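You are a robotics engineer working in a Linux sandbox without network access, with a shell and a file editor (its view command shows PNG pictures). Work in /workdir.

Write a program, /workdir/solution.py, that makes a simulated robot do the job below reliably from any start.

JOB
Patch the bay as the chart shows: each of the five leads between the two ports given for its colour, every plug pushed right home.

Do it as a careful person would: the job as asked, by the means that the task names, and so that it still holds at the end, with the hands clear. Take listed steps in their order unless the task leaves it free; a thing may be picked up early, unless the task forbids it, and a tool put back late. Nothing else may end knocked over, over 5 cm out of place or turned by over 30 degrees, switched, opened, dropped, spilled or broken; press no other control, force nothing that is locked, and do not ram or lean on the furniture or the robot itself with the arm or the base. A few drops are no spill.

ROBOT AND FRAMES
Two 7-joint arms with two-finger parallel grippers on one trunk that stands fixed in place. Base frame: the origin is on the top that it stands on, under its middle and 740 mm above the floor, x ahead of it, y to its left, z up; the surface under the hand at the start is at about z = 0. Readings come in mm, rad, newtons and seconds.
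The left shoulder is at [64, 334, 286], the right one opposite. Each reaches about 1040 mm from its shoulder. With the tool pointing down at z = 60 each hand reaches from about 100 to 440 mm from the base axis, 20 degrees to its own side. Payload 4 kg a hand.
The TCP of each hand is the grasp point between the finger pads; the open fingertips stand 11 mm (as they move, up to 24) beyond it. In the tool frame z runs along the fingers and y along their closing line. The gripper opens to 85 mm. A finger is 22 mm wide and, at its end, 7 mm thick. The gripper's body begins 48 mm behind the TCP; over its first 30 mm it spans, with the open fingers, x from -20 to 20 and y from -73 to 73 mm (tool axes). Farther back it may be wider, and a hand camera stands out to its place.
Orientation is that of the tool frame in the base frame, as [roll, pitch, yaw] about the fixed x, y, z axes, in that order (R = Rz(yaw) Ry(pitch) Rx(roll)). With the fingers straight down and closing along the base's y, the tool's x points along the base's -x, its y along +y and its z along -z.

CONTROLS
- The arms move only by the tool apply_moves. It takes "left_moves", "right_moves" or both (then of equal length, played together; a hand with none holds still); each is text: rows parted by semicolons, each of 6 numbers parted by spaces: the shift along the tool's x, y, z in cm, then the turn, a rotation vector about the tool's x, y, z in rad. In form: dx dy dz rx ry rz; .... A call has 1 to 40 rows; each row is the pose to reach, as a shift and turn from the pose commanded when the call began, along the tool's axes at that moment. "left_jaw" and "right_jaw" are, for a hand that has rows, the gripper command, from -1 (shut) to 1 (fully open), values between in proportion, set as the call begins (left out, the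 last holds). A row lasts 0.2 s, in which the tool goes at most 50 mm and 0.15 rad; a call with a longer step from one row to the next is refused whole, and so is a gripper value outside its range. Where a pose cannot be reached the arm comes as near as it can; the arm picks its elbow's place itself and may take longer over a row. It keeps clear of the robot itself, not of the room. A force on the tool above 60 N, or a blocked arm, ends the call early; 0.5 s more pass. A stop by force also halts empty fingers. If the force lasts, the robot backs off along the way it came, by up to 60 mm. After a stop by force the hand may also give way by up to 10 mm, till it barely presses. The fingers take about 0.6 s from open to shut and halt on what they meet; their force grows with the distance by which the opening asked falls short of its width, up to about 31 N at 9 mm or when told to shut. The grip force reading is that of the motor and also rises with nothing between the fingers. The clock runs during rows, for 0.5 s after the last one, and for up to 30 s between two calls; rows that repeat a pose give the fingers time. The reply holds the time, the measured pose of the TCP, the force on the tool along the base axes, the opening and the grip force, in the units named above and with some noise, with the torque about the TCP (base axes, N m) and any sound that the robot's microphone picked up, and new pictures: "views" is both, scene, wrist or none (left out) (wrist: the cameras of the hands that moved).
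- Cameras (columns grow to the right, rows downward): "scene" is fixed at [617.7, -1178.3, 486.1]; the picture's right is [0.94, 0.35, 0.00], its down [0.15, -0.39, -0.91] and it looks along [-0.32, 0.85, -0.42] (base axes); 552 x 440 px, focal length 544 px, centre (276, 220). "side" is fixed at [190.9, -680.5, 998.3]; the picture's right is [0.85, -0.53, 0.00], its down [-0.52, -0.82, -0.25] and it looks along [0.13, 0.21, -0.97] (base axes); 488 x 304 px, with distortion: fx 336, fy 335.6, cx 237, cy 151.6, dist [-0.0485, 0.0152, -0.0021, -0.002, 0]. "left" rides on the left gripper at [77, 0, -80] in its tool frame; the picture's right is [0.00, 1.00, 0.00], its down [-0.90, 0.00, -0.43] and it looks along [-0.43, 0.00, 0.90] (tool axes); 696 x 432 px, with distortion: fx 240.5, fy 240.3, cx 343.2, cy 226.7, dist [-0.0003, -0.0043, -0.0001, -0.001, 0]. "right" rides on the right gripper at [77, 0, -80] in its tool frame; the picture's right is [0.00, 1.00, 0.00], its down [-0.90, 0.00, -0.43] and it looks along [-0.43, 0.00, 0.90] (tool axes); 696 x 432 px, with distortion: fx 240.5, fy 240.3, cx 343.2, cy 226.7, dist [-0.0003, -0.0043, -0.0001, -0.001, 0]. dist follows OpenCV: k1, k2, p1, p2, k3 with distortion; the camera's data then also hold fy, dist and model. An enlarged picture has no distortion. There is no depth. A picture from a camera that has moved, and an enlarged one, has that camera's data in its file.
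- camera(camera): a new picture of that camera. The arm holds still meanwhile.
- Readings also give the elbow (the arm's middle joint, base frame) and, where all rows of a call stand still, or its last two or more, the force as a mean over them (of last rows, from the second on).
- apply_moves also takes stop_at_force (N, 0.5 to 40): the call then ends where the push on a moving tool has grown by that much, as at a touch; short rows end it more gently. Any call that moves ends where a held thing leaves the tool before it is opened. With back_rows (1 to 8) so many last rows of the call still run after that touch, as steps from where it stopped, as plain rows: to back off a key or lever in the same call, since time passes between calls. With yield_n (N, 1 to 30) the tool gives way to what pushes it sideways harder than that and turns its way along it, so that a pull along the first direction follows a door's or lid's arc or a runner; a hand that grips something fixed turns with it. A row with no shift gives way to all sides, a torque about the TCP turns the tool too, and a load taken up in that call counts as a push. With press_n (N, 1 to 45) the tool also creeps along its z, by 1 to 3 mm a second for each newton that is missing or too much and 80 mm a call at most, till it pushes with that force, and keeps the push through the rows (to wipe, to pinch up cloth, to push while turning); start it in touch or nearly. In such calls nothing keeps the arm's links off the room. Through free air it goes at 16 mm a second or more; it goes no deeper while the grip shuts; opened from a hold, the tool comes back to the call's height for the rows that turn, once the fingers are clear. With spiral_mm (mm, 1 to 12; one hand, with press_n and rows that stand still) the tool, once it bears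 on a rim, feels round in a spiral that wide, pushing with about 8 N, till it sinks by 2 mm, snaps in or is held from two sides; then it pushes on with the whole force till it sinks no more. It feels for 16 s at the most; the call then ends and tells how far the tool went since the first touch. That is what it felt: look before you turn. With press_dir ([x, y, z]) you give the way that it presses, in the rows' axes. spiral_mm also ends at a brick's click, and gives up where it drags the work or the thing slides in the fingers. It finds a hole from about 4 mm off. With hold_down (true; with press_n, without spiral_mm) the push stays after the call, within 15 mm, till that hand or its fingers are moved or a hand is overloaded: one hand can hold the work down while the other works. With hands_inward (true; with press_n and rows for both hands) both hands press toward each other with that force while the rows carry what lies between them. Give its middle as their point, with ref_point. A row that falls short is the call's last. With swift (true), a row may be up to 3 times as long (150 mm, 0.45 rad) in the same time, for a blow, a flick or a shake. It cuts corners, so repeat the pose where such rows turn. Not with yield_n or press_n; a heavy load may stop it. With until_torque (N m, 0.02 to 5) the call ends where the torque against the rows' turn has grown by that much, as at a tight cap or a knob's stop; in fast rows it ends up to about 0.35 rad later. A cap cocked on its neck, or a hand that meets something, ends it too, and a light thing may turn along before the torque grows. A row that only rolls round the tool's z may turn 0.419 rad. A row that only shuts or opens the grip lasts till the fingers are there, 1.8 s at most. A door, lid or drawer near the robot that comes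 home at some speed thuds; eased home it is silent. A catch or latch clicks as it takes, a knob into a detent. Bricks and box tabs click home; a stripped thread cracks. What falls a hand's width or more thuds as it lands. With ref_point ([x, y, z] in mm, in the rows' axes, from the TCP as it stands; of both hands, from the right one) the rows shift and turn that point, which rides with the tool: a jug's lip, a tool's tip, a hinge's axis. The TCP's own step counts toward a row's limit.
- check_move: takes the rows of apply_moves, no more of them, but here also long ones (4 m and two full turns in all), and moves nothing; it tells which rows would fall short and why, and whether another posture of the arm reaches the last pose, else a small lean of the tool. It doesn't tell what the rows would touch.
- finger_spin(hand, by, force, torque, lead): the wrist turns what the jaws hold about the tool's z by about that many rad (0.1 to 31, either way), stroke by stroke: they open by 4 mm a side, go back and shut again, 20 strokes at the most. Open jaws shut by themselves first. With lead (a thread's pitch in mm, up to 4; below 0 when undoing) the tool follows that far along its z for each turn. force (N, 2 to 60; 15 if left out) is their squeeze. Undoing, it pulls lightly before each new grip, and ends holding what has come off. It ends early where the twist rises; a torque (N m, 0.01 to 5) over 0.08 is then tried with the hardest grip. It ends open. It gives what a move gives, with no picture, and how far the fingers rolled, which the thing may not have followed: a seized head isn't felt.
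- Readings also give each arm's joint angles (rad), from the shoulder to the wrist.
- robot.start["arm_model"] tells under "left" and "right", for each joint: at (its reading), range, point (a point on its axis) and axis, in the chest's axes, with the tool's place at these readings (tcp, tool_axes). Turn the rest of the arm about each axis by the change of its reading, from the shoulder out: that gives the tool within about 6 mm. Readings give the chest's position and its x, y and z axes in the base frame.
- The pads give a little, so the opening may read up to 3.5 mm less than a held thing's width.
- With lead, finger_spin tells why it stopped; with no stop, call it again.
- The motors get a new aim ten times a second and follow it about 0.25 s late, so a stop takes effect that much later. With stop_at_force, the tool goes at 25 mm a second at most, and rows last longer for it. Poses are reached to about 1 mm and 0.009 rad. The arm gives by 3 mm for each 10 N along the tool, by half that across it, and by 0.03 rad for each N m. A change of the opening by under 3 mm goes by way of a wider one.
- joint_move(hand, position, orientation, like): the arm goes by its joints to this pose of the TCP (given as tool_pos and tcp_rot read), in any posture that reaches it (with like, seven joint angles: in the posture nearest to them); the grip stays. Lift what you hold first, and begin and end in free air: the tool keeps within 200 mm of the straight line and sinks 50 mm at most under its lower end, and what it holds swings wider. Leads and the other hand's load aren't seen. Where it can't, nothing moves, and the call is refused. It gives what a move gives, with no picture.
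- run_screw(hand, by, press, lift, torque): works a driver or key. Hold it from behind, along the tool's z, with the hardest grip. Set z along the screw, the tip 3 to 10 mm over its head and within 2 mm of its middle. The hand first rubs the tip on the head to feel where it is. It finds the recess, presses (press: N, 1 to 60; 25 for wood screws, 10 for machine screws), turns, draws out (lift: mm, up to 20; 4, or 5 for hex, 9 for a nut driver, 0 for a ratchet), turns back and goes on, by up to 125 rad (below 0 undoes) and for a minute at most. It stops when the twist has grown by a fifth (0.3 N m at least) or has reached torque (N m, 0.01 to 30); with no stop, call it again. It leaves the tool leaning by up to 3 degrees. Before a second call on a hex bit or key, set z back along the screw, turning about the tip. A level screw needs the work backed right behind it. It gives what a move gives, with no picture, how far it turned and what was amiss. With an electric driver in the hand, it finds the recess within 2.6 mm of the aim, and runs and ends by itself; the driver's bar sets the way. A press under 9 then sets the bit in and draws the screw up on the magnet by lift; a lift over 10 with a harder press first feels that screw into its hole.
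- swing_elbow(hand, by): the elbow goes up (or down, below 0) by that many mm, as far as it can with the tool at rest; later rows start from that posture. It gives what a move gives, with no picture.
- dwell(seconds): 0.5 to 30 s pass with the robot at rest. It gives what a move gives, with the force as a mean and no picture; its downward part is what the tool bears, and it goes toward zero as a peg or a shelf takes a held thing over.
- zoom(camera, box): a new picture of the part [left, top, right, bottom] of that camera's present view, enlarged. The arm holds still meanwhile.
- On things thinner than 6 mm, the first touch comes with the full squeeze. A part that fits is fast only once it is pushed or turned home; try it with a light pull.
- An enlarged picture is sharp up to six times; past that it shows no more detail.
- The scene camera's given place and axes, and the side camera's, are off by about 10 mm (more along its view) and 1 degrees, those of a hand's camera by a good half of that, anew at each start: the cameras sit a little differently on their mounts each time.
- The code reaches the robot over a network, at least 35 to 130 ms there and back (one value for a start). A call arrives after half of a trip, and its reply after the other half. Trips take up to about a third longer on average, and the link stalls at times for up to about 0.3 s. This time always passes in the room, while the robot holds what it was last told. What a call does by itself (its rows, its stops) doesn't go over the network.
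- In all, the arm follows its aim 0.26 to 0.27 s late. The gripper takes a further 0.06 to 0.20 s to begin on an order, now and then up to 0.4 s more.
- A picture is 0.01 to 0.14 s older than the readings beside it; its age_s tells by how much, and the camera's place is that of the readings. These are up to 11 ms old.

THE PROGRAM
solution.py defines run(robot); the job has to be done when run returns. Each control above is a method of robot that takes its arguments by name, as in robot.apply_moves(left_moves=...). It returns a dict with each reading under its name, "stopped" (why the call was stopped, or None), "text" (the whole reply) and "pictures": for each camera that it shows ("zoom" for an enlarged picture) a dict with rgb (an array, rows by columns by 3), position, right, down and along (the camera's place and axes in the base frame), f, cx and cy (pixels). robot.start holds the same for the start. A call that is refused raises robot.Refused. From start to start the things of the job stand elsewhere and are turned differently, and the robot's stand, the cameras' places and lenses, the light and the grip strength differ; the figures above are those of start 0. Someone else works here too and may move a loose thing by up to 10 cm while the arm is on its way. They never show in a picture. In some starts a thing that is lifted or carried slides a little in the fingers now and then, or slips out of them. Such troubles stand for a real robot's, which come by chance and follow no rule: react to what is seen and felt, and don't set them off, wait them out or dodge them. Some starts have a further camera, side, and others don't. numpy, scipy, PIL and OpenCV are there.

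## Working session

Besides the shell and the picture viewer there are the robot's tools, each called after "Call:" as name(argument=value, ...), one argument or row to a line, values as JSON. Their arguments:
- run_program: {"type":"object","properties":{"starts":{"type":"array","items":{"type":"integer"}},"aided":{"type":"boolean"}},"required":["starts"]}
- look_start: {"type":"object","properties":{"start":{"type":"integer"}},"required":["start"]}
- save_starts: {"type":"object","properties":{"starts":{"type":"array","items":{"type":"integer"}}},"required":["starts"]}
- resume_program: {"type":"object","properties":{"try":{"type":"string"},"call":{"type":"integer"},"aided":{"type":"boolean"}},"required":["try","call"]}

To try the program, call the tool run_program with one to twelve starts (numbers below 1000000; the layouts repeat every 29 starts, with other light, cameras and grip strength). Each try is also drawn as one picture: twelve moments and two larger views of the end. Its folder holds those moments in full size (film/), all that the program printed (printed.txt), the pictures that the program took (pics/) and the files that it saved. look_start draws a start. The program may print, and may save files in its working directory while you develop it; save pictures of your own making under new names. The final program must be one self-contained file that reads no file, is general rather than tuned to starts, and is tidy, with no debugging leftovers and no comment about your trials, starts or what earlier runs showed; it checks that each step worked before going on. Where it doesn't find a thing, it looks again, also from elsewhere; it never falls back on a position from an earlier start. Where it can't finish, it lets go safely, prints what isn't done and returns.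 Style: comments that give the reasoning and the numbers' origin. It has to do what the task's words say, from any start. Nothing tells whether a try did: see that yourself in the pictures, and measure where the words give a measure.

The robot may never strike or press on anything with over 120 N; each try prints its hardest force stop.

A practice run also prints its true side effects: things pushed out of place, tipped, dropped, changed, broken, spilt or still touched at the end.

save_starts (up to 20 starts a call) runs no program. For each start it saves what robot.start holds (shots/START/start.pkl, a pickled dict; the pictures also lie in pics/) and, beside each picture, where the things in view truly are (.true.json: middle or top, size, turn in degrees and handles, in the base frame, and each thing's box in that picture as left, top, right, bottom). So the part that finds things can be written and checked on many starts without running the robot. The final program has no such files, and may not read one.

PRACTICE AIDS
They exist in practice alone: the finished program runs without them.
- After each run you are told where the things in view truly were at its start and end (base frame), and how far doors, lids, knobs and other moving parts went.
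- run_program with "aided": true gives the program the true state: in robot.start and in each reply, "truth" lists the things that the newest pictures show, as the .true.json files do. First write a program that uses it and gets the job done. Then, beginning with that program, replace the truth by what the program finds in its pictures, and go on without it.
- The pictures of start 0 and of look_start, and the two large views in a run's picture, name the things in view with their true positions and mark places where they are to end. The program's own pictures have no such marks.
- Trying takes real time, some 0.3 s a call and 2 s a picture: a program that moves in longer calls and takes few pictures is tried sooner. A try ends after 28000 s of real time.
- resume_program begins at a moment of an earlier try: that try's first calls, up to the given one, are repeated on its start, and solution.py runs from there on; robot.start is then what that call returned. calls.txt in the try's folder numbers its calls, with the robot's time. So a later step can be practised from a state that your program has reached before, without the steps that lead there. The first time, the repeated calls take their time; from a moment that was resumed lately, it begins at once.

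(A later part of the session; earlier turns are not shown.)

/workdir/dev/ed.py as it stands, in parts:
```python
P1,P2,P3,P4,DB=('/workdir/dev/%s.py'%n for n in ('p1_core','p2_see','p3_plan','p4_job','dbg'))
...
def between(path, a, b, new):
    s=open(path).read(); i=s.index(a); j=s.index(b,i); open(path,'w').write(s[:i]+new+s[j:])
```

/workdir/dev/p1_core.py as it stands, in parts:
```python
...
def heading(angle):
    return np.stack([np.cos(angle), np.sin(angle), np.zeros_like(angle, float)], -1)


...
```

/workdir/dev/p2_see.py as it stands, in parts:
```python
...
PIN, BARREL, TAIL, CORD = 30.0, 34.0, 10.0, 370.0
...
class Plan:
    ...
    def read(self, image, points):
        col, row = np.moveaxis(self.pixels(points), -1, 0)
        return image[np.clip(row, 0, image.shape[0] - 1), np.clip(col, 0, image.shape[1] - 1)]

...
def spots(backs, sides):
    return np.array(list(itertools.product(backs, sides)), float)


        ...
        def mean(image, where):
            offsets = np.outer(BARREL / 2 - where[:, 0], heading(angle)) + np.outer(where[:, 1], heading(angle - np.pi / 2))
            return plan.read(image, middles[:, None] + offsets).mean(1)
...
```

```bash
cd /workdir; cat dev/p3*.py
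```

```text
# ---------------------------------------------------------------- planning

PAD, FINGER = 22.0, 7.0  # a fingertip's width and thickness
PLUG_GAP, CORD_GAP = 22.0, 13.0  # openings that leave 4 mm on either side of a barrel and of a cord
# (tilt, roll) of the hand, the liked ones first. A slight lean backwards keeps the knuckles off
# the bay and lets the camera see past the pin. Past 0.2 of roll one pad misses the barrel.
LEANS = sorted(itertools.product((0.08, 0, -0.1, 0.2, -0.2, 0.35, -0.3, -0.4), (0, 0.1, -0.1, 0.2, -0.2)),
               key=lambda lean: abs(lean[0] - 0.08) + 2 * abs(lean[1]))


@functools.cache
def hand_points(gap):
    """Points that fill the hand, in the tool frame."""
    tip, half = fingertip(gap), gap / 2
    boxes = [(-11, 11, half, half + FINGER, tip - 6, tip, 5),  # x, y and z from and to, and the points' spacing
             (-11, 11, half, half + 14, tip - 38, tip - 6, 6),
             (-19.5, 19.5, 0, half + 20, tip - 45, tip - 36, 8),
             (-19.5, 19.5, 0, half + 32, -48, tip - 45, 8),
             (-20, 20, 0, 65, -78, -48, 12),
             (-68, 40, 0, 50, -135, -85, 25),
             (55, 100, 0, 25, -100, -65, 25)]  # the camera
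    points = np.array([point for *ends, step in boxes for point in itertools.product(
        *(np.linspace(low, high, int(np.ceil((high - low) / step)) + 1) for low, high in zip(ends[::2], ends[1::2])))])
    return np.r_[points, points * [1, -1, 1]]


def hand_room(bay, filled, place, axes, gap):
    """How far the hand stays from the bay, from the plugs in the `filled` ports and
    from the chart. All count as standing on the table, so this holds for the way down too."""
    x, y, z = bay.local(place + hand_points(round(gap)) @ axes.T).T
    blocks = [(0, BAY_LENGTH / 2, 0, BAY_DEPTH, BAY_HEIGHT), (0, 260, BAY_DEPTH + 15, 400, 340)]
    blocks += [(PORT_X[port], BARREL_RADIUS, -BARREL - TAIL, 0, PORT_Z + BARREL_RADIUS) for port in filled]
    return min(np.max([np.abs(x - middle) - half, near - y, y - far, z - top], 0).min()
               for middle, half, near, far, top in blocks)


def axes_of_plug(ahead):
    """The axes of a plug between the pads, in the tool frame: ahead, to the right and down."""
    side = unit(np.cross([0, 0, 1.0], ahead))
    return np.c_[ahead, side, np.cross(ahead, side)]


def deepest(shoulder, ahead):
    """How far the pin of a plug, given in the tool frame, can go in before the hand meets the bay's front."""
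    forward, _, down = ((hand_points(2 * int(BARREL_RADIUS)) - shoulder) @ axes_of_plug(ahead)).T
    return PIN - forward[PORT_Z - down < BAY_HEIGHT + 3].max()


def grip_pose(point, axes, gap, floor=0.8):
    """The pose with the point midway between the fingers and their lowest corner at the height `floor`."""
    corners = np.array([(x, y, fingertip(gap)) for x in (-PAD / 2, PAD / 2) for y in (-gap / 2 - FINGER, gap / 2 + FINGER)])
    height = floor - (corners @ axes[2]).min()
    return point + axes[:, 2] * (height - point[2]) / axes[2, 2], axes


def arch(ports):
    """Where a finished lead will lie, in bay x and y: 40 mm straight out of both
    plugs, then a V with what is left of the cord."""
    left, right = PORT_X[ports[0]] + 12, PORT_X[ports[1]] - 12
    apex = -85 - np.sqrt(max((CORD / 2 - 45) ** 2 - ((right - left) / 2) ** 2, 0))
    corners = np.array([(left - 12, 0), (left - 12, -44), (left, -85), ((left + right) / 2, apex),
                        (right, -85), (right + 12, -44), (right + 12, 0)])
    return np.concatenate([np.linspace(a, b, 20) for a, b in zip(corners, corners[1:])]).astype(np.float32)


def lead_order(bay, chart, plugs):
    """The order of the leads in which the finished ones cover the waiting plugs least."""
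    def cover(done, waiting):
        cost = 0.0
        for plug in plugs[waiting]:
            inside = cv2.pointPolygonTest(arch(chart[done]), tuple(bay.local(plug.at(22))[:2]), True)
            cost += np.clip((35 - abs(inside)) / 20, 0, 1) + 0.3 * (inside > 0)
        return cost

    costs = {pair: cover(*pair) for pair in itertools.permutations(plugs, 2)}
    return min(itertools.permutations(plugs), key=lambda order: sum(costs[pair] for pair in itertools.combinations(order, 2)))


class Grip:
    """A pose at the table with its opening, and the poses that draw the lead free from there."""

    def __init__(self, cost, point, pose, gap, draw):
        self.cost, self.point, self.pose, self.gap, self.draw = cost, point, pose, gap, draw


def distances(mask):
    return cv2.distanceTransform((~mask).astype(np.uint8), cv2.DIST_L2, 3)


def lack(value, wanted):
    return np.maximum(wanted - value, 0)


def obstacles(plan, colour, plugs):
    """Where fingers cannot come down: on cords of other colours, on these plugs and where nothing is seen."""
    taken = ((plan.labels >= 0) & (plan.labels != colour)) | ~plan.known
    for plug in plugs:  # pins have no colour, and a barrel is high enough to meet the pad's thicker backing
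        taken |= plan.stroke(plug.at(np.array([-PIN + 2, 0])), PIN_RADIUS + 1)
        taken |= plan.stroke(plug.at(np.array([8, BARREL - 8])), BARREL_RADIUS + 3)
    return taken


def landings(plan, taken):
    """Places all over the table for a plug's shoulder, its headings there, and how awkward each would be."""
    x, y, yaw = (a.ravel() for a in np.meshgrid(np.arange(-330, 260, 12), np.arange(-330, -70, 12), np.arange(-2, 2.1, 0.2)))
    shoulders = plan.bay.origin + np.c_[x, y, 0 * x] @ plan.bay.axes.T
    aheads = heading(yaw + np.pi / 2) @ plan.bay.axes.T
    space, table = distances(taken), distances(plan.off_table | ~plan.known)

    def least(image, *backs):
        return np.min([plan.read(image, shoulders - aheads * back) for back in backs], 0)

    # The fingers need 20 mm beside the barrel's axis, and a plug lands up to 20 mm off.
    costs = lack(least(space, 10, 25, 40), 40) / 4 + lack(least(space, -30, -10, 60), 25) / 6 + lack(least(table, -30, 40), 30) / 2
    costs += 6 * lack(angle_between(shoulders - SHOULDER, aheads), 0.2) + lack(apart(shoulders - aheads * 25, SHOULDER), 300) / 20
    return shoulders, aheads, costs


def far_landing(plan, colour, port, other_port):
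    """Where the far pin of a hanging lead should touch down when its other plug goes to `port`, and how
    awkward that is. The pin ends 320 mm from there, and the cord's bend turns the plug 0.55 towards the bay."""
    shoulders, aheads, costs = landings(plan, obstacles(plan, colour, [plug for plug in plan.plugs if plug.colour != colour]))
    pins, tail = shoulders + aheads * PIN, plan.bay.point(PORT_X[port], -BARREL - TAIL, 0)
    costs += np.abs(apart(pins, tail) - 320) / 8 + 12 * np.abs(angle_between(pins - tail, aheads) - 0.55 * np.sign(other_port - port))
    costs += lack(-plan.bay.local(pins)[:, 1], 200) / 10  # finished leads reach that far out
    return pins[np.argmin(costs)], costs.min()


class Site:
    """The surroundings of one loose plug and its cord, and the ways to get hold of them."""

    def __init__(self, plan, filled, plug, failed):
        self.plan, self.bay, self.filled, self.plug, self.failed = plan, plan.bay, filled, plug, failed
        self.path = trace_lead(plan, plug)
        own = plan.stroke(self.path[1:9], BARREL_RADIUS + 3) | plan.stroke(self.path, 5)
        self.crossing = (plan.labels >= 0) & ~((plan.labels == plug.colour) & own)
        self.strung = plan.strung & (plan.labels != plug.colour)
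        others = [other for other in plan.plugs if other.colour != plug.colour or apart(other.at(17), plug.at(17)) > 10]
        self.taken = obstacles(plan, plug.colour, others)
        self.space = distances(self.taken | self.crossing)

    def under_fingers(self, image, point, ahead, gap, drawn=0.0):
        """An image's values at the fingertips and between them, also on their way if they are drawn back."""
        where = spots(np.arange(-PAD / 2 - drawn, PAD / 2 + 1, 2), np.linspace(-gap / 2 - FINGER, gap / 2 + FINGER, 11))
        return self.plan.read(image, point + where @ np.array([ahead, np.cross(ahead, UP)]))

    def free(self, point, ahead, gap):
        """How far everything else stays from the fingers. A cord that lay between them would be carried along."""
        if any(apart(point, spot) < 5 for spot in self.failed):
            return -1.0
        return self.under_fingers(self.space, point, ahead, gap).min()

    def allows(self, poses, gap):
        windings = np.array([winding(*pose) for pose in poses])
        return (windings.min() > -0.25 and windings.max() < 5.0 and np.abs(np.diff(windings)).max() < 2.6
                and all(wrist_distance(*pose) >= WRIST_NEAREST and hand_room(self.bay, self.filled, *pose, gap) >= 3
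                        for pose in poses))

    def retreat(self, back):
        """How far the plug must be drawn back to come out from under what crosses it before the fingers."""
        ahead = np.arange(-PIN - 10, back - PAD / 2)
        band = self.plug.at(ahead)[:, None] + np.arange(-3, 4)[:, None] * self.plug.side
        covered = self.plan.read(self.crossing, band).mean(1) > 0.4
        return ahead[covered].max() + PIN + 20 if covered.any() else 0.0

    def pick_ups(self):
        """Grips from which the plug can go straight into a port, the best first. With the pads 27 mm
        behind the shoulder they hold 18 mm of the barrel, and the knuckles stay off the bay when it is home."""
        plug, ahead, grips = self.plug, level(self.plug.ahead), []
        if plug.score < 0.4 or abs(angle_between(self.bay.inward, ahead)) > 2.3:
            return []
        for back in range(9, 31, 3):
            point = plug.at(back)
            free, retreat = self.free(point, ahead, PLUG_GAP), self.retreat(back)
            if free < 1.5:
                continue
            # Drawn 7 mm high, the fingertips pass over cords on the table; one that hangs from the bay needs 50 mm.
            if retreat and self.under_fingers(self.strung, point, ahead, 2 * BARREL_RADIUS + 6, retreat + 4).any():
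                draw = [UP * 50, UP * 60 - ahead * (retreat + 25)]
            else:
                draw = [UP * 7 - ahead * retreat]
            for tilt, roll in LEANS:
                place, axes = grip_pose(point, grip_axes(ahead, tilt, roll), PLUG_GAP, max(0.8, point[2] - 14))
                poses = [(place + shift, axes) for shift in (0, *draw)]
                # A port holds a plug that is half in, so that it can be gripped afresh for the rest of the way.
                if deepest(axes.T @ (plug.shoulder - place), axes.T @ ahead) >= PIN / 2 and self.allows(poses, PLUG_GAP):
                    cost = abs(back - 25) / 10 + 3 * abs(tilt - 0.08) + 6 * abs(roll) + lack(free, 7) / 3 + len(draw)
                    grips.append(Grip(cost, point, poses[0], PLUG_GAP, poses[1:]))
                    break
        return sorted(grips, key=lambda grip: grip.cost)

    def shifts(self, near=None):
        """Grips along the lead that lift the plug out and lay it down in a better place, the best first."""
        shoulders, aheads, landing_costs = landings(self.plan, self.taken)
        landing_costs += apart(shoulders, self.plug.shoulder) / 150 + 0.5 * np.abs(angle_between(self.plug.ahead, aheads))
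        table, clear = distances(self.plan.off_table | ~self.plan.known), distances(self.taken)
        seated = [self.bay.port(port) - self.bay.inward * (BARREL + TAIL)
                  for port, colour in self.filled.items() if colour == self.plug.colour]
        # A loose lead that is let go near the table's edge slides off; one that hangs from a port cannot.
        margin, grips = 15 if seated else 60, []
        for index in range(4, min(len(self.path) - 3, 140 // STRIDE), 2):  # from further back, the other end would rise too
            point, ahead, back = self.path[index], level(self.path[index - 3] - self.path[index + 3]), index * STRIDE
            gap = PLUG_GAP if back < BARREL + TAIL + PAD / 2 else CORD_GAP
            free = self.free(point, ahead, gap)
            if (free < len(seated) or self.plan.read(self.plan.labels, point) != self.plug.colour
                    or self.plan.read(table, point) < 10 or (near is not None and apart(point, near) > 40)):
                continue
            # The plug hangs from the fingers, touches down with its pin and trails behind as the hand sinks.
            ends = shoulders - aheads * back
            heights = np.full(len(ends), max(back + 15.0, 55.0))
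            costs = landing_costs + lack(self.plan.read(table, ends), margin) + lack(apart(ends, SHOULDER), 230) / 15
            costs += lack(self.plan.read(clear, ends), 15) / 5 + lack(-self.bay.local(ends)[:, 1], 90)
            for tail in seated:  # 45 mm of the cord go into its bends
                rest, span = CORD + TAIL + BARREL - back - 45, np.maximum(apart(ends, tail), apart(point, tail))
                heights = np.clip(PORT_Z + np.sqrt(np.maximum(rest ** 2 - span ** 2, 0)), 55, heights)
                costs += lack(heights, back) / 25 + lack(rest, apart(ends, tail))
            best = int(np.argmin(costs))
            # Where the rest of the cord runs under a finished lead, lifting it would take that one along.
            threaded = min(self.plan.read(self.strung, self.path[index:]).sum(), 3)
            covered = gap == PLUG_GAP and self.retreat(back) > 0
            crowded = np.mean(self.under_fingers(self.space, point, ahead, gap) < 1)  # a last resort
            # Even a poor landing leaves the plug on top, so a clean grip counts for more.
            cost = costs[best] / 2 + back / 60 + lack(free, 8) / 2.5 + threaded + 2 * covered + 20 * np.sqrt(crowded)
            spin = turn(UP * angle_between(ahead, aheads[best]))
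            backwards = np.clip(self.plan.read(table, point) - margin, 0, heights[best] / 4)
            for (tilt, roll), sense in itertools.product(LEANS, (1, -1)):
                if gap == CORD_GAP and abs(roll) > 0.1:  # the higher pad would miss a cord
                    continue
                place, axes = grip_pose(point, grip_axes(sense * ahead, tilt, roll), gap)
                end = ends[best] + spin @ (place - point) + UP * (point[2] + (4 if back < BARREL else 10))
                draw = [eased(place + UP * heights[best] - ahead * backwards, axes),
                        eased(end + UP * heights[best] + aheads[best] * 0.3 * back, spin @ axes), eased(end, spin @ axes)]
                if self.allows([(place, axes), *draw], gap):
                    grips.append(Grip(cost + 2 * abs(tilt - 0.08) + 4 * abs(roll), point, (place, axes), gap, draw))
                    break
        return sorted(grips, key=lambda grip: grip.cost)
```

```bash
cd /workdir; sed -n 1,260p dev/p4*.py
```

```text
# --------------------------------------------------------------------- job

# N; a port resists with 3 N at first and with 8 to 12 N over the last 10 mm. The bay slides from 15 to 20 N.
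START_PUSH, HOME_PUSHES, PULL = 8.0, (14.0, 17.0), 20.0
CARRY_Z = 75.0  # a carried plug's axis: the fingertips then pass 20 mm over the plugs in the ports
# From a TCP this high a lead hangs clear of the table, with its far pin 65 mm behind the hand and 400 mm below.
HANG_Z, HANG_BACK, HANG_LENGTH = 450.0, 65.0, 400.0
STAND_OFF = 11.0  # from the pin's tip to the port while aiming: the whole nut still shows past the pin
VIEWPOINTS = ((-40, -30, 270), (0, -20, 360), (-170, -10, 270), (140, -30, 270))  # the hand hides little of the bay
ROUNDS = 80  # ten plugs take about 15 steps; the rest is for setbacks


class Job:
    def __init__(self, robot):
        self.arm, self.spare = Arm(robot, "right"), Arm(robot, "left")
        self.bay = self.neutral = self.chart = None
        self.filled = {}  # port: the colour of the plug that is in it
        self.home = set()  # the ports whose plugs snapped or were seen to be home
        self.bay_in_doubt = self.checked = False
        self.held = None  # the plug in the hand: its colour, and its shoulder and axis in the tool frame
        self.setbacks = dict.fromkeys(range(len(COLOURS)), 0)
        self.failed = []  # spots where a grip went wrong

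    # ---- getting to know the place

    def look_from(self, x, y, z, tilt, gap):
        """A picture with the TCP at these bay coordinates."""
        self.arm.hover(*eased(self.bay.point(x, y, z), grip_axes(self.bay.inward, tilt)), gap=gap, look=True)
        return self.arm.view

    def look_down_on(self, point):
        """A picture with the camera right above a point and the open fingers out of its way.
        At this tilt the camera is 50 mm behind the TCP and 220 mm high."""
        ahead = self.bay.inward
        ahead = turn(UP * max(0.1 - angle_between(point - SHOULDER, ahead), 0)) @ ahead  # spares the last joint
        self.arm.hover(*eased(np.r_[point[:2], SAFE_Z] + ahead * 50, grip_axes(ahead, -0.3)), gap=85, look=True)
        return self.arm.view

    def find_bay(self):
        """Find the bay from high up, and then again from right before it until two looks agree."""
        arm, last = self.arm, None
        elsewhere = itertools.cycle((-0.2, 0.3, -0.7))  # bearings from the shoulder
        for _ in range(8):
            found = find_bay(arm.view, arm.shown(arm.view, 8)) if arm.view else None
            if found and last and found.moved_from(last) < 25:
                self.bay = found
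                return
            if found and 200 < apart(found.origin, SHOULDER) < 700:  # or its ports would be out of reach
                last = found
                arm.hover(*eased(found.point(0, -60, 300), grip_axes(found.inward)), gap=22, look=True)
            else:
                ahead = heading(next(elsewhere))
                arm.hover(SHOULDER * [1, 1, 0] + ahead * 340 + UP * 360, grip_axes(turn(UP * 0.4) @ ahead), gap=22, look=True)
        raise Trouble("the bay was not found")

    def calibrate(self):
        """Find the camera's error on its mount, together with the bay's exact pose,
        from the ports as seen with the hand turned about all three axes."""
        arm = self.arm
        sightings = number_ports(self.look_from(0, -60, 160, 0.2, 85), self.bay)
        if len(sightings) < 7:
            raise Trouble("too few of the ports showed")
        bay, arm.mount, _ = fit_bay(sightings, self.bay, np.zeros(6), True)
        sightings = sight_ports(arm.view, bay, 4)
        for x, y, z, tilt, roll, yaw in ((110, -60, 85, 0.4, 0, 0.5), (110, -60, 85, 0.1, -0.2, -0.5), (-80, -55, 90, 0.05, 0.35, 0)):
            arm.go([(bay.point(x, y, z), turn(UP * yaw) @ grip_axes(bay.inward, tilt, roll))], guard=TOUCH, look=True, hold=2)
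            sightings += sight_ports(arm.view, bay, 12)
            bay, arm.mount, miss = fit_bay(sightings, bay, arm.mount, True)
        if len(sightings) < 16 or miss > 0.5:
            raise Trouble("the looks at the ports did not agree")
        self.bay = bay

    def sight_bay(self):
        """Renew the bay's exact pose from the nuts of the empty ports."""
        self.bay_in_doubt = False
        for x in (0, 60, -60):
            sightings = sight_ports(self.look_from(x, -60, 160, 0.2, 85), self.bay, 12)
            if len(sightings) >= 2:
                self.bay = fit_bay(sightings, self.bay, self.arm.mount, False)[0]
                return

    def read_chart(self):
        """The chart stands behind the bay, with its drawing about 200 mm back and 130 mm up."""
        for x, y, times in ((0, -20, 1.7), (40, 20, 1.4), (-40, -60, 1.7), (0, 0, 1.1)):
            self.look_from(x, y, 290, 0.6, 85)
            middle = self.bay.point(0, 200, 130)
            view = self.arm.zoom(middle, times)
            chart = read_chart(view, self.neutral, view.project(middle + self.bay.along) - view.project(middle))
            if chart:
                return chart
        raise Trouble("the chart could not be read")

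    def get_ready(self):
        spare = self.spare  # the left hand starts over the right one's working space
        lifted = np.r_[spare.place[:2], max(spare.place[2], 420)]
        spare.follow([(lifted, spare.axes), (np.array([380.0, 260.0, lifted[2]]), spare.axes)])
        self.find_bay()
        self.neutral = find_neutral(self.arm.view, self.bay)
        chart = self.read_chart()
        self.calibrate()
        self.chart = chart
        for colour, (first, second) in chart.items():
            print(f"chart: {COLOURS[colour]} between ports {first + 1} and {second + 1}")

    def open_ports(self, colour):
        return [port for port in self.chart[colour] if port not in self.filled]

    def map(self, view, around=None):
        """The plan of the table in a picture just taken, and the loose plugs of each unfinished lead."""
        hidden = self.arm.shown(view, 2) | view.outline(self.bay.corners())
        for port, colour in self.filled.items():
            hidden |= Plug(colour, self.bay.port(port), self.bay.inward).shown(view, 2)
        plan = Plan(view, self.bay, self.neutral, hidden, around)
        plugs = {colour: find_plugs(plan, colour, len(self.open_ports(colour))) for colour in self.chart if self.open_ports(colour)}
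        plan.plugs = [plug for lead in plugs.values() for plug in lead]
        plan.strung = np.isin(plan.labels, list(self.filled.values()))  # the cords that hang from the bay
        return plan, plugs

    def survey(self, x, y, z):
        """Look over the whole table, after making sure that the bay is still where it was."""
        view = self.look_from(x, y, z, -0.25, PLUG_GAP)
        seen = fit_outline(view, darkness(view, self.arm.shown(view, 3)), [self.bay])
        if not seen or seen.moved_from(self.bay) > 7:  # the outline is good to about 3 mm
            print("the bay is not where it was")
            self.find_bay()
            self.sight_bay()
            view = self.look_from(x, y, z, -0.25, PLUG_GAP)
        return self.map(view)

    # ---- choosing and taking a plug

    def choose(self):
        """The plan, the next lead's colour and its loose plugs from left to right."""
        first = sum(self.setbacks.values()) // 2  # from elsewhere after setbacks
        for k in range(first, first + len(VIEWPOINTS)):
            plan, plugs = self.survey(*VIEWPOINTS[k % len(VIEWPOINTS)])
            # Finish a lead once begun, but let one that keeps giving trouble wait.
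            colour = min(lead_order(self.bay, self.chart, plugs),
                         key=lambda colour: (self.setbacks[colour] // 10, len(self.open_ports(colour))))
            if len(plugs[colour]) == len(self.open_ports(colour)):
                break
        return plan, colour, sorted(plugs[colour], key=self.x_of)

    def x_of(self, plug):
        return self.bay.local(plug.at(BARREL + TAIL))[0]

    def examine(self, plug, around):
        """Look closely at a plug and what lies round it. Returns None if no plug shows there."""
        plan, plugs = self.map(self.look_down_on(plug.at(30)), around)
        near = [other for other in plugs[plug.colour] if apart(other.at(17), plug.at(17)) < 25]
        if not near:
            return None
        found = min(near, key=lambda other: apart(other.at(17), plug.at(17)))
        found = fit_plug(self.arm.zoom(found.at(17), 3), self.neutral, [found], (5, 5, 1.5, 0.2, 0.03))
        return Site(plan, self.filled, found, self.failed)

    def first_in_reach(self, grips):
        for grip in grips[:6]:
            above = eased(np.r_[grip.pose[0][:2], SAFE_Z], grip.pose[1])
            if self.arm.reaches([above, grip.pose, *grip.draw]):
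                return grip
        return None

    def close_on(self, grip):
        """Come down on a grip from above and shut the fingers."""
        arm, (place, axes) = self.arm, grip.pose
        arm.hover(np.r_[place[:2], SAFE_Z], axes, gap=grip.gap, hold=2)
        # The stop above the plug takes out what the way down missed.
        if arm.follow([(place + UP * 18, axes)], guard=TOUCH - 1):
            arm.follow([(place - UP * 1.5, axes)], guard=TOUCH - 1)
        if arm.place[2] > place[2] + 2 or apart(arm.place, place) > 4:
            self.failed.append(grip.point)
            raise Trouble("the fingers came down on something")
        arm.follow([(np.r_[place[:2], arm.place[2] + 0.6], axes)], gap=0, hold=4)

    def lead_through(self, grip, route):
        """Take what the hand has gripped along a route. If it does not get through, bring it back."""
        arm = self.arm
        if arm.follow(route, guard=TOUCH) and arm.is_at(*route[-1]):
            return
        if arm.gap < 1.5:
            raise Trouble("the lead slipped out of the fingers")
        route = [grip.pose, *route]
        on_way = np.argmin([np.linalg.norm(arm.place - a) + np.linalg.norm(arm.place - b) - np.linalg.norm(b - a)
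                            for (a, _), (b, _) in zip(route, route[1:])])
        arm.follow([*route[on_way:0:-1], (grip.pose[0] + UP * 5, grip.pose[1])], guard=TOUCH + 2)
        self.failed.append(grip.point)
        raise Trouble("the lead could not be taken all the way")

    def shift(self, plugs, around):
        """Lift one of these plugs out by its cord and lay it down in the open."""
        colour = COLOURS[plugs[0].colour]
        options = [(grip, plug) for plug in plugs for grip in Site(around, self.filled, plug, self.failed).shifts()[:1]]
        if not options:
            raise Trouble(f"there is no way to get hold of a {colour} plug")
        rough, plug = min(options, key=lambda option: option[0].cost)
        plan, _ = self.map(self.look_down_on(rough.point), around)
        grip = self.first_in_reach(Site(plan, self.filled, plug, self.failed).shifts(rough.point))
        if not grip:
            self.failed += [rough.point + self.bay.axes @ (x, y, 0) for x in (-6, 0, 6) for y in (-6, 0, 6)]
            raise Trouble(f"there is no room for the fingers on that part of the {colour} lead")
        print(f"moving a {colour} plug into the open")
        self.close_on(grip)
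        if self.arm.gap < 1.5:
            self.failed.append(grip.point)
            raise Trouble("the fingers closed on nothing")
        self.lead_through(grip, grip.draw)
        self.let_go()
        self.failed.clear()

    def held_plug(self):
        colour, shoulder, ahead = self.held
        return Plug(colour, self.arm.place + self.arm.axes @ shoulder, self.arm.axes @ ahead)

    def see_held(self, view, guess):
        """Renew where the plug sits in the hand; it may have slid or tipped between the pads."""
        arm = self.arm
        guesses = []
        for pitch, slid in itertools.product((0, 0.25, -0.25), (0, 6, -6, 12, -12)):
            ahead = turn(guess.side * pitch) @ guess.ahead
            guesses.append(Plug(guess.colour, guess.at(BARREL / 2 + slid) + ahead * BARREL / 2, ahead))
        plug = fit_plug(view, self.neutral, guesses, (3, 0.7, 2.5, 0.02, 0.06))
        if not 11 < arm.gap < 16 or plug.score < 0.35:  # a gripped barrel reads 14, a cord 3.5
            raise Trouble(f"the hand does not hold the {COLOURS[guess.colour]} plug by its barrel")
        self.held = (plug.colour, arm.axes.T @ (plug.shoulder - arm.place), arm.axes.T @ plug.ahead)

    def pick_up(self, plug, grip):
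        arm = self.arm
        self.close_on(grip)
        try:
            self.see_held(arm.zoom(plug.at(np.array([-PIN, BARREL + TAIL])), 4), plug)
        except Trouble:
            self.failed.append(grip.point)
            raise

    # ---- plugging in

    def pose_at_port(self, port, depth):
        """The pose that has the held plug in line with a port and its pin's tip `depth` inside."""
        _, shoulder, ahead = self.held
        for roll in np.arange(0, 0.6, 0.05):  # a plug is round, so the wrist may lean aside, away from the shoulder
            axes = turn(self.bay.inward * roll) @ np.c_[self.bay.inward, self.bay.along, -UP] @ axes_of_plug(ahead).T
            outermost = self.bay.port(port) - self.bay.inward * (PIN + STAND_OFF) - axes @ shoulder
            if wrist_distance(outermost, axes) > WRIST_NEAREST + 3:
                break
        return outermost + self.bay.inward * (STAND_OFF + depth), axes

    def carry(self, grip, port, landing=None):
        """Draw the held plug free and take it before its port. With a landing place for
        the far plug, the whole lead is lifted on the way and laid down from there."""
        bay = self.bay
        goal, axes = self.pose_at_port(port, -STAND_OFF)
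        drawn, turned = grip.draw[-1]
        lifted = np.r_[drawn[:2], max(CARRY_Z + 17, drawn[2])]
        if landing is None:  # the pin swings 57 mm round the fingers, so the hand only turns when that far from the front
            stops = [lifted - bay.inward * max(bay.local(lifted)[1] + 70, 0)]
        else:
            stops = [np.r_[lifted[:2], HANG_Z], *(landing + bay.inward * HANG_BACK + UP * z for z in (HANG_Z, HANG_LENGTH))]
```

```bash
cd /workdir; sed -n 260,500p dev/p4*.py
```

```text
            stops = [np.r_[lifted[:2], HANG_Z], *(landing + bay.inward * HANG_BACK + UP * z for z in (HANG_Z, HANG_LENGTH))]
        stops = [lifted, *stops, goal + UP * (CARRY_Z - PORT_Z)]
        route, spin = [*grip.draw, eased(lifted, turned)], rotvec(axes @ turned.T)
        for leg, (start, end) in enumerate(zip(stops, stops[1:])):
            for share in np.linspace(0, 1, int(np.linalg.norm(end - start) / 60) + 3)[1:]:
                swing = turn(spin * np.clip(leg - 1 + share, 0, 1))  # the hand turns on the second leg
                route.append(eased(start + (end - start) * share, swing @ turned))
        self.lead_through(grip, [*route, (goal, axes)])

    def aim(self, port):
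        """See both the plug in the hand and the port's nut in one picture, and line them up."""
        arm, bay = self.arm, self.bay
        view = arm.zoom([self.held_plug().at(BARREL + TAIL + 5), bay.port(port) + UP * 22], 3.5)
        self.see_held(view, self.held_plug())
        if deepest(*self.held[1:]) < 12:
            raise Trouble("the plug has slid too far in the fingers")
        nuts = [nut for nut in find_nuts(view, bay, 9, (port,)) if np.hypot(nut[0] - PORT_X[port], nut[1] - PORT_Z) < 9]
        if nuts:
            x, z, _ = max(nuts, key=lambda nut: nut[2])
            ray = bay.point(x, 0, z) - view.place
            shift = view.place + ray * (PORT_Z - view.place[2]) / ray[2] - bay.port(port)
            self.bay = Bay(*(bay.numbers + np.r_[shift[:2], 0]))
            self.bay_in_doubt |= np.linalg.norm(shift) > 2.5  # one nut does not tell how it has turned
        place, axes = self.pose_at_port(port, -3)
        for _ in range(3):
            free = arm.follow([(place, axes)], guard=TOUCH, hold=1)
            miss = np.linalg.norm(np.cross(arm.place - place, bay.inward))
            if miss < 1.2 or not free:
                break
        if miss > 4:  # further than the push can feel its way
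            raise Trouble(f"the plug could not be lined up with port {port + 1}")

    def depth(self, port):
        return (self.held_plug().shoulder - self.bay.port(port)) @ self.bay.inward + PIN

    def push_home(self, port):
        """Push the held plug on until it snaps, and let go."""
        arm = self.arm
        for force in HOME_PUSHES:
            arm.press(self.bay.inward, force)
            if arm.snapped:
                self.home.add(port)
                break
            self.bay_in_doubt = True
            if self.depth(port) > PIN + 4:  # then it is the bay or the grip that gives way
                break
        self.let_go()

    def plug_in(self, port):
        arm = self.arm
        for _ in range(3):
            self.aim(port)
            arm.press(self.bay.inward, START_PUSH)
            if 3 < self.depth(port) < PIN / 2:  # a second push starts without the strain of the first
                arm.press(self.bay.inward, START_PUSH)
            if self.depth(port) > 10:
                break
            arm.go([self.pose_at_port(port, -STAND_OFF)], guard=HOME_PUSHES[0])
        else:
            self.bay_in_doubt = True
            raise Trouble(f"the plug did not go into port {port + 1}")
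        self.filled[port] = self.held[0]
        if arm.snapped:
            self.home.add(port)
        elif deepest(*self.held[1:]) > PIN + 1.5:
            # A plug that is held a little askew jams. Let loose for a moment, it lines up with the port.
            arm.set_gap(arm.gap + 5)
            arm.set_gap(0)
            return self.push_home(port)
        self.let_go()

    def put_down(self):
        """Lay a plug that is still in the hand on the table, clear of the bay, and let go."""
        arm = self.arm
        if self.held and arm.gap > 1.5 and arm.place[2] > PORT_Z:
            out = arm.place - self.bay.inward * max(self.bay.local(arm.place)[1] + 125, 0)
            arm.follow([eased(out, arm.axes), eased(np.r_[out[:2], fingertip(arm.gap) + 4], arm.axes)], guard=TOUCH)
        self.let_go()

    def let_go(self):
        """Open just enough to be free, since other plugs stand close by, and draw the fingers up."""
        arm = self.arm
        self.held = None
        if arm.gap < 17:
            arm.set_gap(max(arm.gap + 7, CORD_GAP))
        arm.rise([(arm.place - arm.axes[:, 2] * 22, arm.axes)])

    def landing(self, plan, plug, port, far):
        """Where to set down the far plug of a lead that is about to get its first port, or None if it can stay.
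        Dragged along or pushed by the springy cord, it would run under finished leads or take loose ones along."""
        other_port = sum(self.chart[plug.colour]) - port
        if other_port in self.filled:
            return None
        place, cost = far_landing(plan, plug.colour, port, other_port)
        if far is None or apart(far.shoulder, self.bay.port(port)) > 320:
            return place
        in_the_way = min(self.x_of(plug), PORT_X[port]) < self.x_of(far) < max(self.x_of(plug), PORT_X[port])
        near_leads = plan.read(distances(plan.strung), far.at(np.array([-PIN, 0, BARREL]))).min() < 60
        return place if in_the_way or near_leads and cost < 10 else None

    def next_plug(self):
        plan, colour, plugs = self.choose()
        ports = self.open_ports(colour)
        self.setbacks[colour] += 1  # taken back if all goes well
        if len(ports) == 1 and (not plugs or self.setbacks[colour] % 4 == 0):
            return self.lay_afresh(sum(self.chart[colour]) - ports[0], plan)
        if not plugs:
            self.setbacks[colour] += 4
            raise Trouble(f"no {COLOURS[colour]} plug was found")
        # The left plug goes to the left port, or the cord would get a loop. The longer trip
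        # comes first: it opens the lead and leaves the other plug well away from the bay.
        sites = []
        for plug, port in sorted(zip(plugs, ports), key=lambda pair: -abs(self.x_of(pair[0]) - PORT_X[pair[1]])):
            sites.append(self.examine(plug, plan))
            grip = sites[-1] and self.first_in_reach(sites[-1].pick_ups())
            if grip:
                landing = self.landing(plan, plug, port, next((other for other in plugs if other is not plug), None))
                self.pick_up(sites[-1].plug, grip)
                self.carry(grip, port, landing)
                self.plug_in(port)
                print(f"{COLOURS[colour]} plug put into port {port + 1}")
                self.setbacks[colour], self.failed = 0, []
                return
        if len(ports) == 1 and not (sites[0] and sites[0].plug.score > 0.25):  # a bend of the cord can look like a plug
            raise Trouble(f"the loose {COLOURS[colour]} plug does not show clearly")
        self.shift(plugs, plan)

    def lay_afresh(self, port, plan):
        """Bring out a loose plug that is hidden or hemmed in, by lifting its lead by the end that is already in a port."""
        arm, colour = self.arm, self.filled[port]
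        print(f"laying the {COLOURS[colour]} lead out afresh")
        landing, _ = far_landing(plan, colour, port, sum(self.chart[colour]) - port)
        self.grip_in_port(port)
        self.home.discard(port)
        self.bay_in_doubt = True
        arm.follow([eased(arm.place - self.bay.inward * out, arm.axes) for out in (12, 24, PIN + STAND_OFF)], guard=PULL)
        if self.depth(port) > 0:
            raise Trouble(f"the plug does not come out of port {port + 1}")
        del self.filled[port]
        pose = (arm.place, arm.axes)
        self.carry(Grip(0, arm.place, pose, PLUG_GAP, [pose]), port, landing)
        self.plug_in(port)

    # ---- making sure

    def inspect(self, ports):
        """The plugs that are seen from above in these neighbouring ports."""
        middle = self.bay.point(np.mean(PORT_X[ports]), -50, PORT_Z)
        self.look_down_on(middle)
        view = self.arm.zoom(middle + self.bay.inward * 25, 2.2)
        plugs = {}
        for port in ports:
            guesses = [Plug(self.filled[port], self.bay.port(port) - self.bay.inward * out, self.bay.inward)
                       for out in (0, 5, 10, 15, 20)]
            plugs[port] = fit_plug(view, self.neutral, guesses, (5, 1.5, 0.7, 0.05, 0.02))
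        return plugs

    def grip_in_port(self, port):
        """Take hold of the plug in a port, wherever it is seen to stand."""
        arm = self.arm
        plug = self.inspect([port])[port]
        if plug.score < 0.35:
            self.survey(*VIEWPOINTS[0])  # it may be the bay that is not in its place
            plug = self.inspect([port])[port]
        if plug.score < 0.35:
            del self.filled[port]
            self.home.discard(port)
            raise Trouble(f"the plug is not in port {port + 1}")
        for roll in np.arange(0, 0.6, 0.05):
            axes = grip_axes(self.bay.inward, 0.08, roll)
            place = plug.at(28) - axes[:, 2] * 16
            if wrist_distance(place, axes) > WRIST_NEAREST:
                break
        above = place - axes[:, 2] * (SAFE_Z - place[2]) / -axes[2, 2]
        arm.hover(above, axes, gap=PLUG_GAP, hold=2)
        arm.go([(place - axes[:, 2] * 18, axes)], guard=TOUCH - 1)
        arm.go([(place, axes)], guard=TOUCH - 1)
        arm.set_gap(0)
        if not 11 < arm.gap < 16:
            raise Trouble(f"the fingers missed the plug in port {port + 1}")
        self.held = (plug.colour, arm.axes.T @ (plug.shoulder - arm.place), arm.axes.T @ self.bay.inward)

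    def make_sure(self, port):
        """Push again on a plug that did not snap. If it still doesn't, it may be home already: look."""
        self.grip_in_port(port)
        self.push_home(port)
        if port not in self.home:
            self.sight_bay()
            if self.is_home(port, self.inspect([port])[port]):
                self.home.add(port)

    def is_home(self, port, plug):
        return plug.score >= 0.35 and (plug.shoulder - self.bay.port(port)) @ self.bay.inward > -1.5

    def check_all(self):
        self.sight_bay()
        ports = sorted(self.filled)
        for group in np.array_split(ports, 3):
            for port, plug in self.inspect(list(group)).items():
                if not self.is_home(port, plug):
                    self.home.discard(port)
        self.checked = len(self.home) == len(ports)

    def step(self):
        if self.chart is None:
            self.get_ready()
        elif self.bay_in_doubt:
            self.sight_bay()
        elif set(self.filled) - self.home:
            self.make_sure(min(set(self.filled) - self.home))
        elif any(self.open_ports(colour) for colour in self.chart):
            self.next_plug()
        else:
            self.check_all()

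    def report(self):
        if self.checked:
            print("done: all ten plugs are home")
        elif self.chart is None:
            print("not done: nothing was plugged in")
        else:
            for colour, ports in self.chart.items():
                for port in set(ports) - self.home:
                    print(f"not done: the {COLOURS[colour]} plug is not home in port {port + 1}")


def run(robot):
    job = Job(robot)
    for _ in range(ROUNDS):
        try:
            job.step()
        except (Trouble, robot.Refused) as trouble:
            print(trouble)
            job.put_down()
        if job.checked:
            break
    job.put_down()
    job.arm.follow([eased(np.r_[job.arm.place[:2], max(job.arm.place[2], 220)], job.arm.axes)])
    job.report()
```

```bash
cd /workdir; cat dev/dbg.py; cat dev/t24.py; cat dev/lib.py; cat dev/ed.py dev/res.py dev/exp5.py dev/exp6.py dev/sh.py; ls runs
```

```text
# ---- development hooks (not part of the final file)
import pickle, sys, time, traceback
np.set_printoptions(suppress=True, linewidth=200, precision=1)
DBG = dict(job=None, n=0, k=0, said=[])
LOGF = open('log.txt', 'w')
_print = print
def log(*a):
    _print(*a, file=LOGF); LOGF.flush()
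def print(*a):
    log('>>', *a); DBG.setdefault('said', []).append(' '.join(str(x) for x in a))
def loc(p):
    j = DBG['job']
    return j.bay.local(p) if j and j.bay else p
def pl(p):
    b = DBG['job'].bay
    return f"{COLOURS[p.colour]} {b.local(p.shoulder)} hd {np.degrees(angle_between(b.inward, p.ahead)):.0f} pitch {p.ahead[2]:.2f} sc {p.score:.2f}"
_take = Arm.take
def take(self, reply):
    _take(self, reply)
    j = DBG['job']
    if j and j.bay and self.side == 'right':
        who = [f.name for f in traceback.extract_stack() if f.name not in ('follow', 'go', 'take', 'run', 'step', '<module>', 'wrap') and 'solution' in f.filename][-2:]
        h = re.search(r'heard:.*', reply['text'])
        log(f"   {reply['clock']:.0f}s {'/'.join(who)} at {loc(self.place)} F {self.force @ j.bay.axes} gap {self.gap:.1f} j7 {reply['right_joint angles'][6]:.2f}",
            re.sub(r'stopped in |\(right hand\)|; the commanded pose.*|the force on the tool changed by as much as was ', '', self.stopped or '')[:130], h.group(0) if h else '')
Arm.take = take
def dump(tag, **kw):
    DBG['k'] += 1
    j = DBG['job']
    kw.update(call=DBG['n'], bay=j.bay.numbers, neutral=j.neutral, filled=dict(j.filled), place=j.arm.place, axes=j.arm.axes, gap=j.arm.gap, mount=j.arm.mount)
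    for key, v in list(kw.items()):
        if isinstance(v, View):
            d = dict(v.__dict__); d['rgb'] = cv2.imencode('.png', d['rgb'])[1]; kw[key] = d
        if isinstance(v, Plug): kw[key] = (v.colour, v.shoulder, v.ahead, v.score)
    pickle.dump(kw, open(f"d{DBG['k']:03d}_{tag}.pkl", 'wb'))
    return DBG['k']
def after(cls, name, fn):
    old = getattr(cls, name)
    def wrap(self, *a, **k):
        r = old(self, *a, **k); fn(self, r, *a, **k); return r
    setattr(cls, name, wrap)
def _map(self, r, view, around=None):
    k = dump('look' if around is not None else 'survey', view=view)
    log('MAP', k, 'look' if around is not None else 'survey', '; '.join(pl(p) for l in r[1].values() for p in l) if around is None else '')
    im = r[0].rgb[..., ::-1].copy(); im[~r[0].known] //= 2
    for l in r[1].values():
        for p in l: cv2.polylines(im, [r[0].pixels(p.at(np.array([-30, 0])))], False, (255, 255, 255), 1)
    DBG['im'] = im
    if around is None: cv2.imwrite(f's{k:03d}.jpg', im[::-1])
after(Job, 'map', _map)
after(Job, 'examine', lambda s, r, *a: log('EXAMINE', r and pl(r.plug), 'path', r and len(r.path) * 4))
after(Job, 'choose', lambda s, r: log('CHOOSE', COLOURS[r[1]], [pl(p) for p in r[2]], s.setbacks[r[1]]))
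_far = far_landing
def far_landing(*a):
    r = _far(*a); log('FAR', loc(r[0]).round(), 'cost %.1f' % r[1]); return r
after(Job, 'landing', lambda s, r, *a: r is not None and log('LIFT'))
after(Job, 'calibrate', lambda s, r: log('CAL', s.bay.numbers * [1, 1, 57.3], s.arm.mount * [1, 1, 1, 1000, 1000, 1000]))
after(Job, 'inspect', lambda s, r, ports: [log('INSPECT', port + 1, pl(p), 'dx %.1f' % (loc(p.shoulder)[0] - PORT_X[port])) for port, p in r.items()])
def _reach(self, r, poses):
    if not r: log('   out of reach', loc(poses[1][0]), 'wind %.2f' % winding(*poses[1]), 'wrist %.0f' % wrist_distance(*poses[1]))
after(Arm, 'reaches', _reach)
def _first(self, g, grips):
    if g is None: return log('GRIP none')
    im = DBG['im']; P = lambda p: np.round(self.bay.local(np.array(p))[..., :2] - Plan.CORNER).astype(np.int32)
    ax = g.pose[1]; a = level(-ax[:, 0]); s = np.cross(a, UP)
    cv2.polylines(im, [P([g.point + a * i * 11 + s * k * (g.gap / 2 + 7) for i, k in ((1, 1), (1, -1), (-1, -1), (-1, 1))])], True, (0, 0, 0), 1)
    cv2.polylines(im, [P([g.pose[0]] + [p for p, _ in g.draw])], False, (255, 255, 0), 1)
    cv2.imwrite(f"s{DBG['k']:03d}.jpg", im[::-1])
    log('GRIP', loc(g.point), 'hd %.0f tilt %.2f roll %.2f gap' % (np.degrees(angle_between(self.bay.inward, a)), ax[:, 2] @ a, -ax[:, 2] @ s), g.gap, 'cost %.1f draw' % g.cost, [loc(p).round().tolist() for p, _ in g.draw])
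after(Job, 'first_in_reach', _first)
_see = Job.see_held
def see_held(self, view, guess):
    k = dump('held', view=view, guess=guess)
    _see(self, view, guess)
    log('HELD', k, self.held[1], 'pitch %.3f yaw %.3f' % (-self.held[2][2], self.held[2][1]), 'sc %.2f' % DBG['fit'].score, 'tip', loc(self.held_plug().at(-30)))
Job.see_held = see_held
_fit = fit_plug
def fit_plug(*a):
    DBG['fit'] = _fit(*a); return DBG['fit']
_aim = Job.aim
def aim(self, port):
    b = self.bay; _aim(self, port); log('AIM bay shift', b.local(self.bay.origin), 'nuts', DBG.get('nuts'))
Job.aim = aim
_nuts = find_nuts
def find_nuts(*a):
    r = _nuts(*a); DBG['nuts'] = (r * [1, 1, 100]).round().tolist(); return r
def _press(self, r, way, force):
    j = DBG['job']; t = loc(j.held_plug().at(-30)); port = int(np.argmin(abs(PORT_X - t[0])))
    log('PRESSED', port + 1, force, 'tip', t - [PORT_X[port], 0, PORT_Z], 'room %.0f' % deepest(*j.held[1:]), 'SNAP' if self.snapped else '-')
after(Arm, 'press', _press)
after(Job, 'sight_bay', lambda s, r: log('SIGHT', s.bay.numbers * [1, 1, 57.3]))
_init = Job.__init__
def init(self, robot):
    _init(self, robot); DBG['job'] = self
Job.__init__ = init
_run = run
class Counted:
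    def __init__(self, robot): self.r = robot
    def __getattr__(self, name):
        v = getattr(self.r, name)
        if name in ('start', 'Refused'): return v
        def call(**k):
            DBG['n'] += 1; return v(**k)
        return call
def run(robot):
    try:
        _run(Counted(robot))
    except Exception:
        log(traceback.format_exc()); DBG.setdefault('said', []).append('CRASH ' + traceback.format_exc()[-300:])
    said = [s for s in DBG['said'] if not s.startswith('chart') and 'put into' not in s]
    _print(' | '.join(said)[-700:].replace(' into the open', '').replace('there is ', '').replace('the ', ''))
# offline: doubtful plug candidates
exec(open('/workdir/dev/lib.py').read())
ims=[]; n=0
for f in sorted(glob.glob('/workdir/runs/01[013]_*/d*_survey.pkl'))[::2]:
    d=pickle.load(open(f,'rb')); j=fakejob(d); plan,plugs=j.map(mk(d['view']))
    for c,l in plugs.items():
        n+=len(j.open_ports(c))-len(l)
        for p in l:
            if p.score<1.15:
                im=plan.rgb[...,::-1].copy(); cv2.polylines(im,[plan.pixels(p.at(np.array([-30,0])))],False,(255,255,255)); x,y=plan.pixels(p.at(10))
                im=cv2.getRectSubPix(im,(110,110),(float(x),float(y)))[::-1].copy(); cv2.putText(im,'%s %.2f'%(COLOURS[c][0],p.score),(2,12),0,0.45,(0,0,0),1); ims.append((p.score,im))
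ims.sort(key=lambda t:t[0]); print(len(ims),'missing',n); sheet([i for _,i in ims][:60],12,'a.png')
import pickle,json,glob,time,sys,os
exec(''.join(open(f'/workdir/dev/{n}.py').read() for n in ('p1_core','p2_see','p3_plan','p4_job')))
np.set_printoptions(suppress=True,linewidth=200,precision=2)
def mk(d):
    v=View.__new__(View); v.__dict__.update(d)
    if v.rgb.ndim<3: v.rgb=cv2.imdecode(v.rgb,1)
    return v
def sheet(ims,cols,name):
    ims=list(ims)
    while len(ims)%cols: ims.append(ims[0]*0)
    cv2.imwrite('/workdir/pics/'+name,np.vstack([np.hstack(ims[r:r+cols]) for r in range(0,len(ims),cols)]))
def load_pic(path,mount=np.zeros(6)):
    p=json.load(open(path[:-4]+'.json')); p['rgb']=cv2.imread(path)[...,::-1]
    return View(p,mount)
def fake(place,axes,gap):
    a=Arm.__new__(Arm); a.place,a.axes,a.gap=place,axes,gap; return a
CHART={0: [0, 7], 1: [1, 6], 2: [2, 9], 3: [3, 8], 4: [5, 10]}
def fakejob(d):
    j=Job.__new__(Job); j.arm=fake(d['place'],d['axes'],d['gap']); j.bay=Bay(*d['bay']); j.neutral=d['neutral']; j.filled=d['filled']; j.chart=CHART; j.failed=[]
    return j
P1,P2,P3,P4,DB=('/workdir/dev/%s.py'%n for n in ('p1_core','p2_see','p3_plan','p4_job','dbg'))
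def sub(path, old, new):
    s=open(path).read(); assert s.count(old)==1, (path, s.count(old), old); open(path,'w').write(s.replace(old,new))
def between(path, a, b, new):
    s=open(path).read(); i=s.index(a); j=s.index(b,i); open(path,'w').write(s[:i]+new+s[j:])
# build solution.py for resume_program with the job's state from a dump: res.py RUN/dNNN [experiment file]
import sys,pickle,glob,numpy as np
d=pickle.load(open(glob.glob('/workdir/runs/'+sys.argv[1]+'*.pkl')[0],'rb'))
src=''.join(open(f'/workdir/dev/{n}.py').read() for n in ('p1_core','p2_see','p3_plan','p4_job','dbg'))
src+=f'''
_init2 = Job.__init__
def init2(self, robot):
    _init2(self, robot)
    self.bay = Bay(*{d['bay'].tolist()}); self.arm.mount = np.array({d['mount'].tolist()})
    self.neutral = np.array({d['neutral'].tolist()}, np.float32); self.filled = {dict((int(k),int(v)) for k,v in d['filled'].items())}; self.home = set(self.filled)
    self.chart = {{0: [0, 7], 1: [1, 6], 2: [2, 9], 3: [3, 8], 4: [5, 10]}}
    self.arm.follow([(self.arm.place, self.arm.axes)], look=True); self.arm.first = (self.arm.view, self.arm.place, self.arm.axes)
Job.__init__ = init2
'''
if len(sys.argv)>2: src+=open('/workdir/dev/'+sys.argv[2]).read()
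open('/workdir/solution.py','w').write(src); print('call',d.get('call'))
def _run(robot):
    job=Job(robot)
    plan,_=job.survey(*VIEWPOINTS[0])
    try:
        job.lay_afresh(1,plan)
    except Trouble as t:
        print(t); job.put_down()
    job.sight_bay()
    for _ in range(5):
        try: job.step()
        except Trouble as t:
            print(t); job.put_down()
        if job.checked: break
    job.report()
def _run(robot):
    job=Job(robot); arm,bay=job.arm,job.bay
    job.held=(2,np.array([-24.7,0.1,21.3]),unit(np.array([-1,0.005,0.034])))
    pose=(arm.place,arm.axes)
    fo=arm.follow
    def follow(poses,*a,**k):
        if len(poses)>3:
            t=robot.check_move(right_moves=';'.join(arm.rows(poses,1000)[:40]))['text']; log('CHECK',t[:900])
        return fo(poses,*a,**k)
    arm.follow=follow
    job.carry(Grip(0,arm.place,pose,22,[(arm.place+UP*7,arm.axes)]),9,bay.point(-132,-223,0))
    log(robot.dwell(seconds=0.5)['text'])
import sys,cv2,numpy as np
ims=[cv2.imread('/workdir/runs/%s.jpg'%a)[40:, 60:790] for a in sys.argv[1:]]
for im,a in zip(ims,sys.argv[1:]): cv2.putText(im,a,(5,15),0,0.5,(255,255,255),1)
if len(ims)%2: ims.append(ims[0]*0)
cv2.imwrite('/workdir/pics/a.png',np.vstack([np.hstack(ims[i:i+2]) for i in range(0,len(ims),2)]))
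003_start0
004_start0
004_start3
005_start3
006_start14
006_start15
007_start29
007_start43
008_start29
009_start29
010_start59
010_start60
010_start67
010_start68
010_start70
010_start80
010_start83
010_start86
011_start112
011_start89
011_start97
011_start99
012_start97
013_start97
014_start97
```

```bash
cd /workdir; cat > /tmp/e1.py <<'EOF'
exec(open('/workdir/dev/ed.py').read())
between(P2,'# Spots of a lying plug','def find_plugs','''# Spots of a lying plug's picture, as (back from the shoulder, sideways), with the weight of its colour there.
PLUG_PATTERN = [(spots(np.linspace(2, 32, 11), (-2, 2)), 0.35),
                (spots((36, 38, 40, 42), (-1.5, 0, 1.5)), 0.25),
                (spots((46, 49, 52), (0,)), 0.1),
                (spots((-4, -7, -10), (-4, -1.5, 0, 1.5, 4)), -0.35),
                (spots(np.linspace(2, 32, 6), (-10.5, 10.5)), -0.3),
                (spots((39, 42), (-7, 7)), -0.15)]
FLANKS = [spots(np.linspace(2, 32, 11), (side,)) for side in (-4.7, 4.7)]  # a cord cannot cover both at once
PIN_SPOTS = spots(np.linspace(-27, -8, 6), (-1, 1))
BESIDE_PIN = spots(np.linspace(-27, -8, 6), (-9, 9))


''')
between(P2,'        def mean(image, where):','    plugs = []\n','''        def read(image, where):
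            offsets = np.outer(BARREL / 2 - where[:, 0], heading(angle)) + np.outer(where[:, 1], heading(angle - np.pi / 2))
            return plan.read(image, middles[:, None] + offsets)
        scores[:, k] = sum(weight * read(present, where).mean(1) for where, weight in PLUG_PATTERN)
        scores[:, k] += 0.65 * np.minimum(*(read(present, flank) for flank in FLANKS)).mean(1)
        darker_pin = read(plan.light, BESIDE_PIN).mean(1) - read(plan.light, PIN_SPOTS).mean(1)
        scores[:, k] += 0.15 * np.clip(darker_pin / 0.3, -1, 1)
''')
EOF
python /tmp/e1.py; time python dev/t24.py
```

```text
49 missing 42
real	1m26.824s
user	1m24.792s
sys	0m1.998s
```

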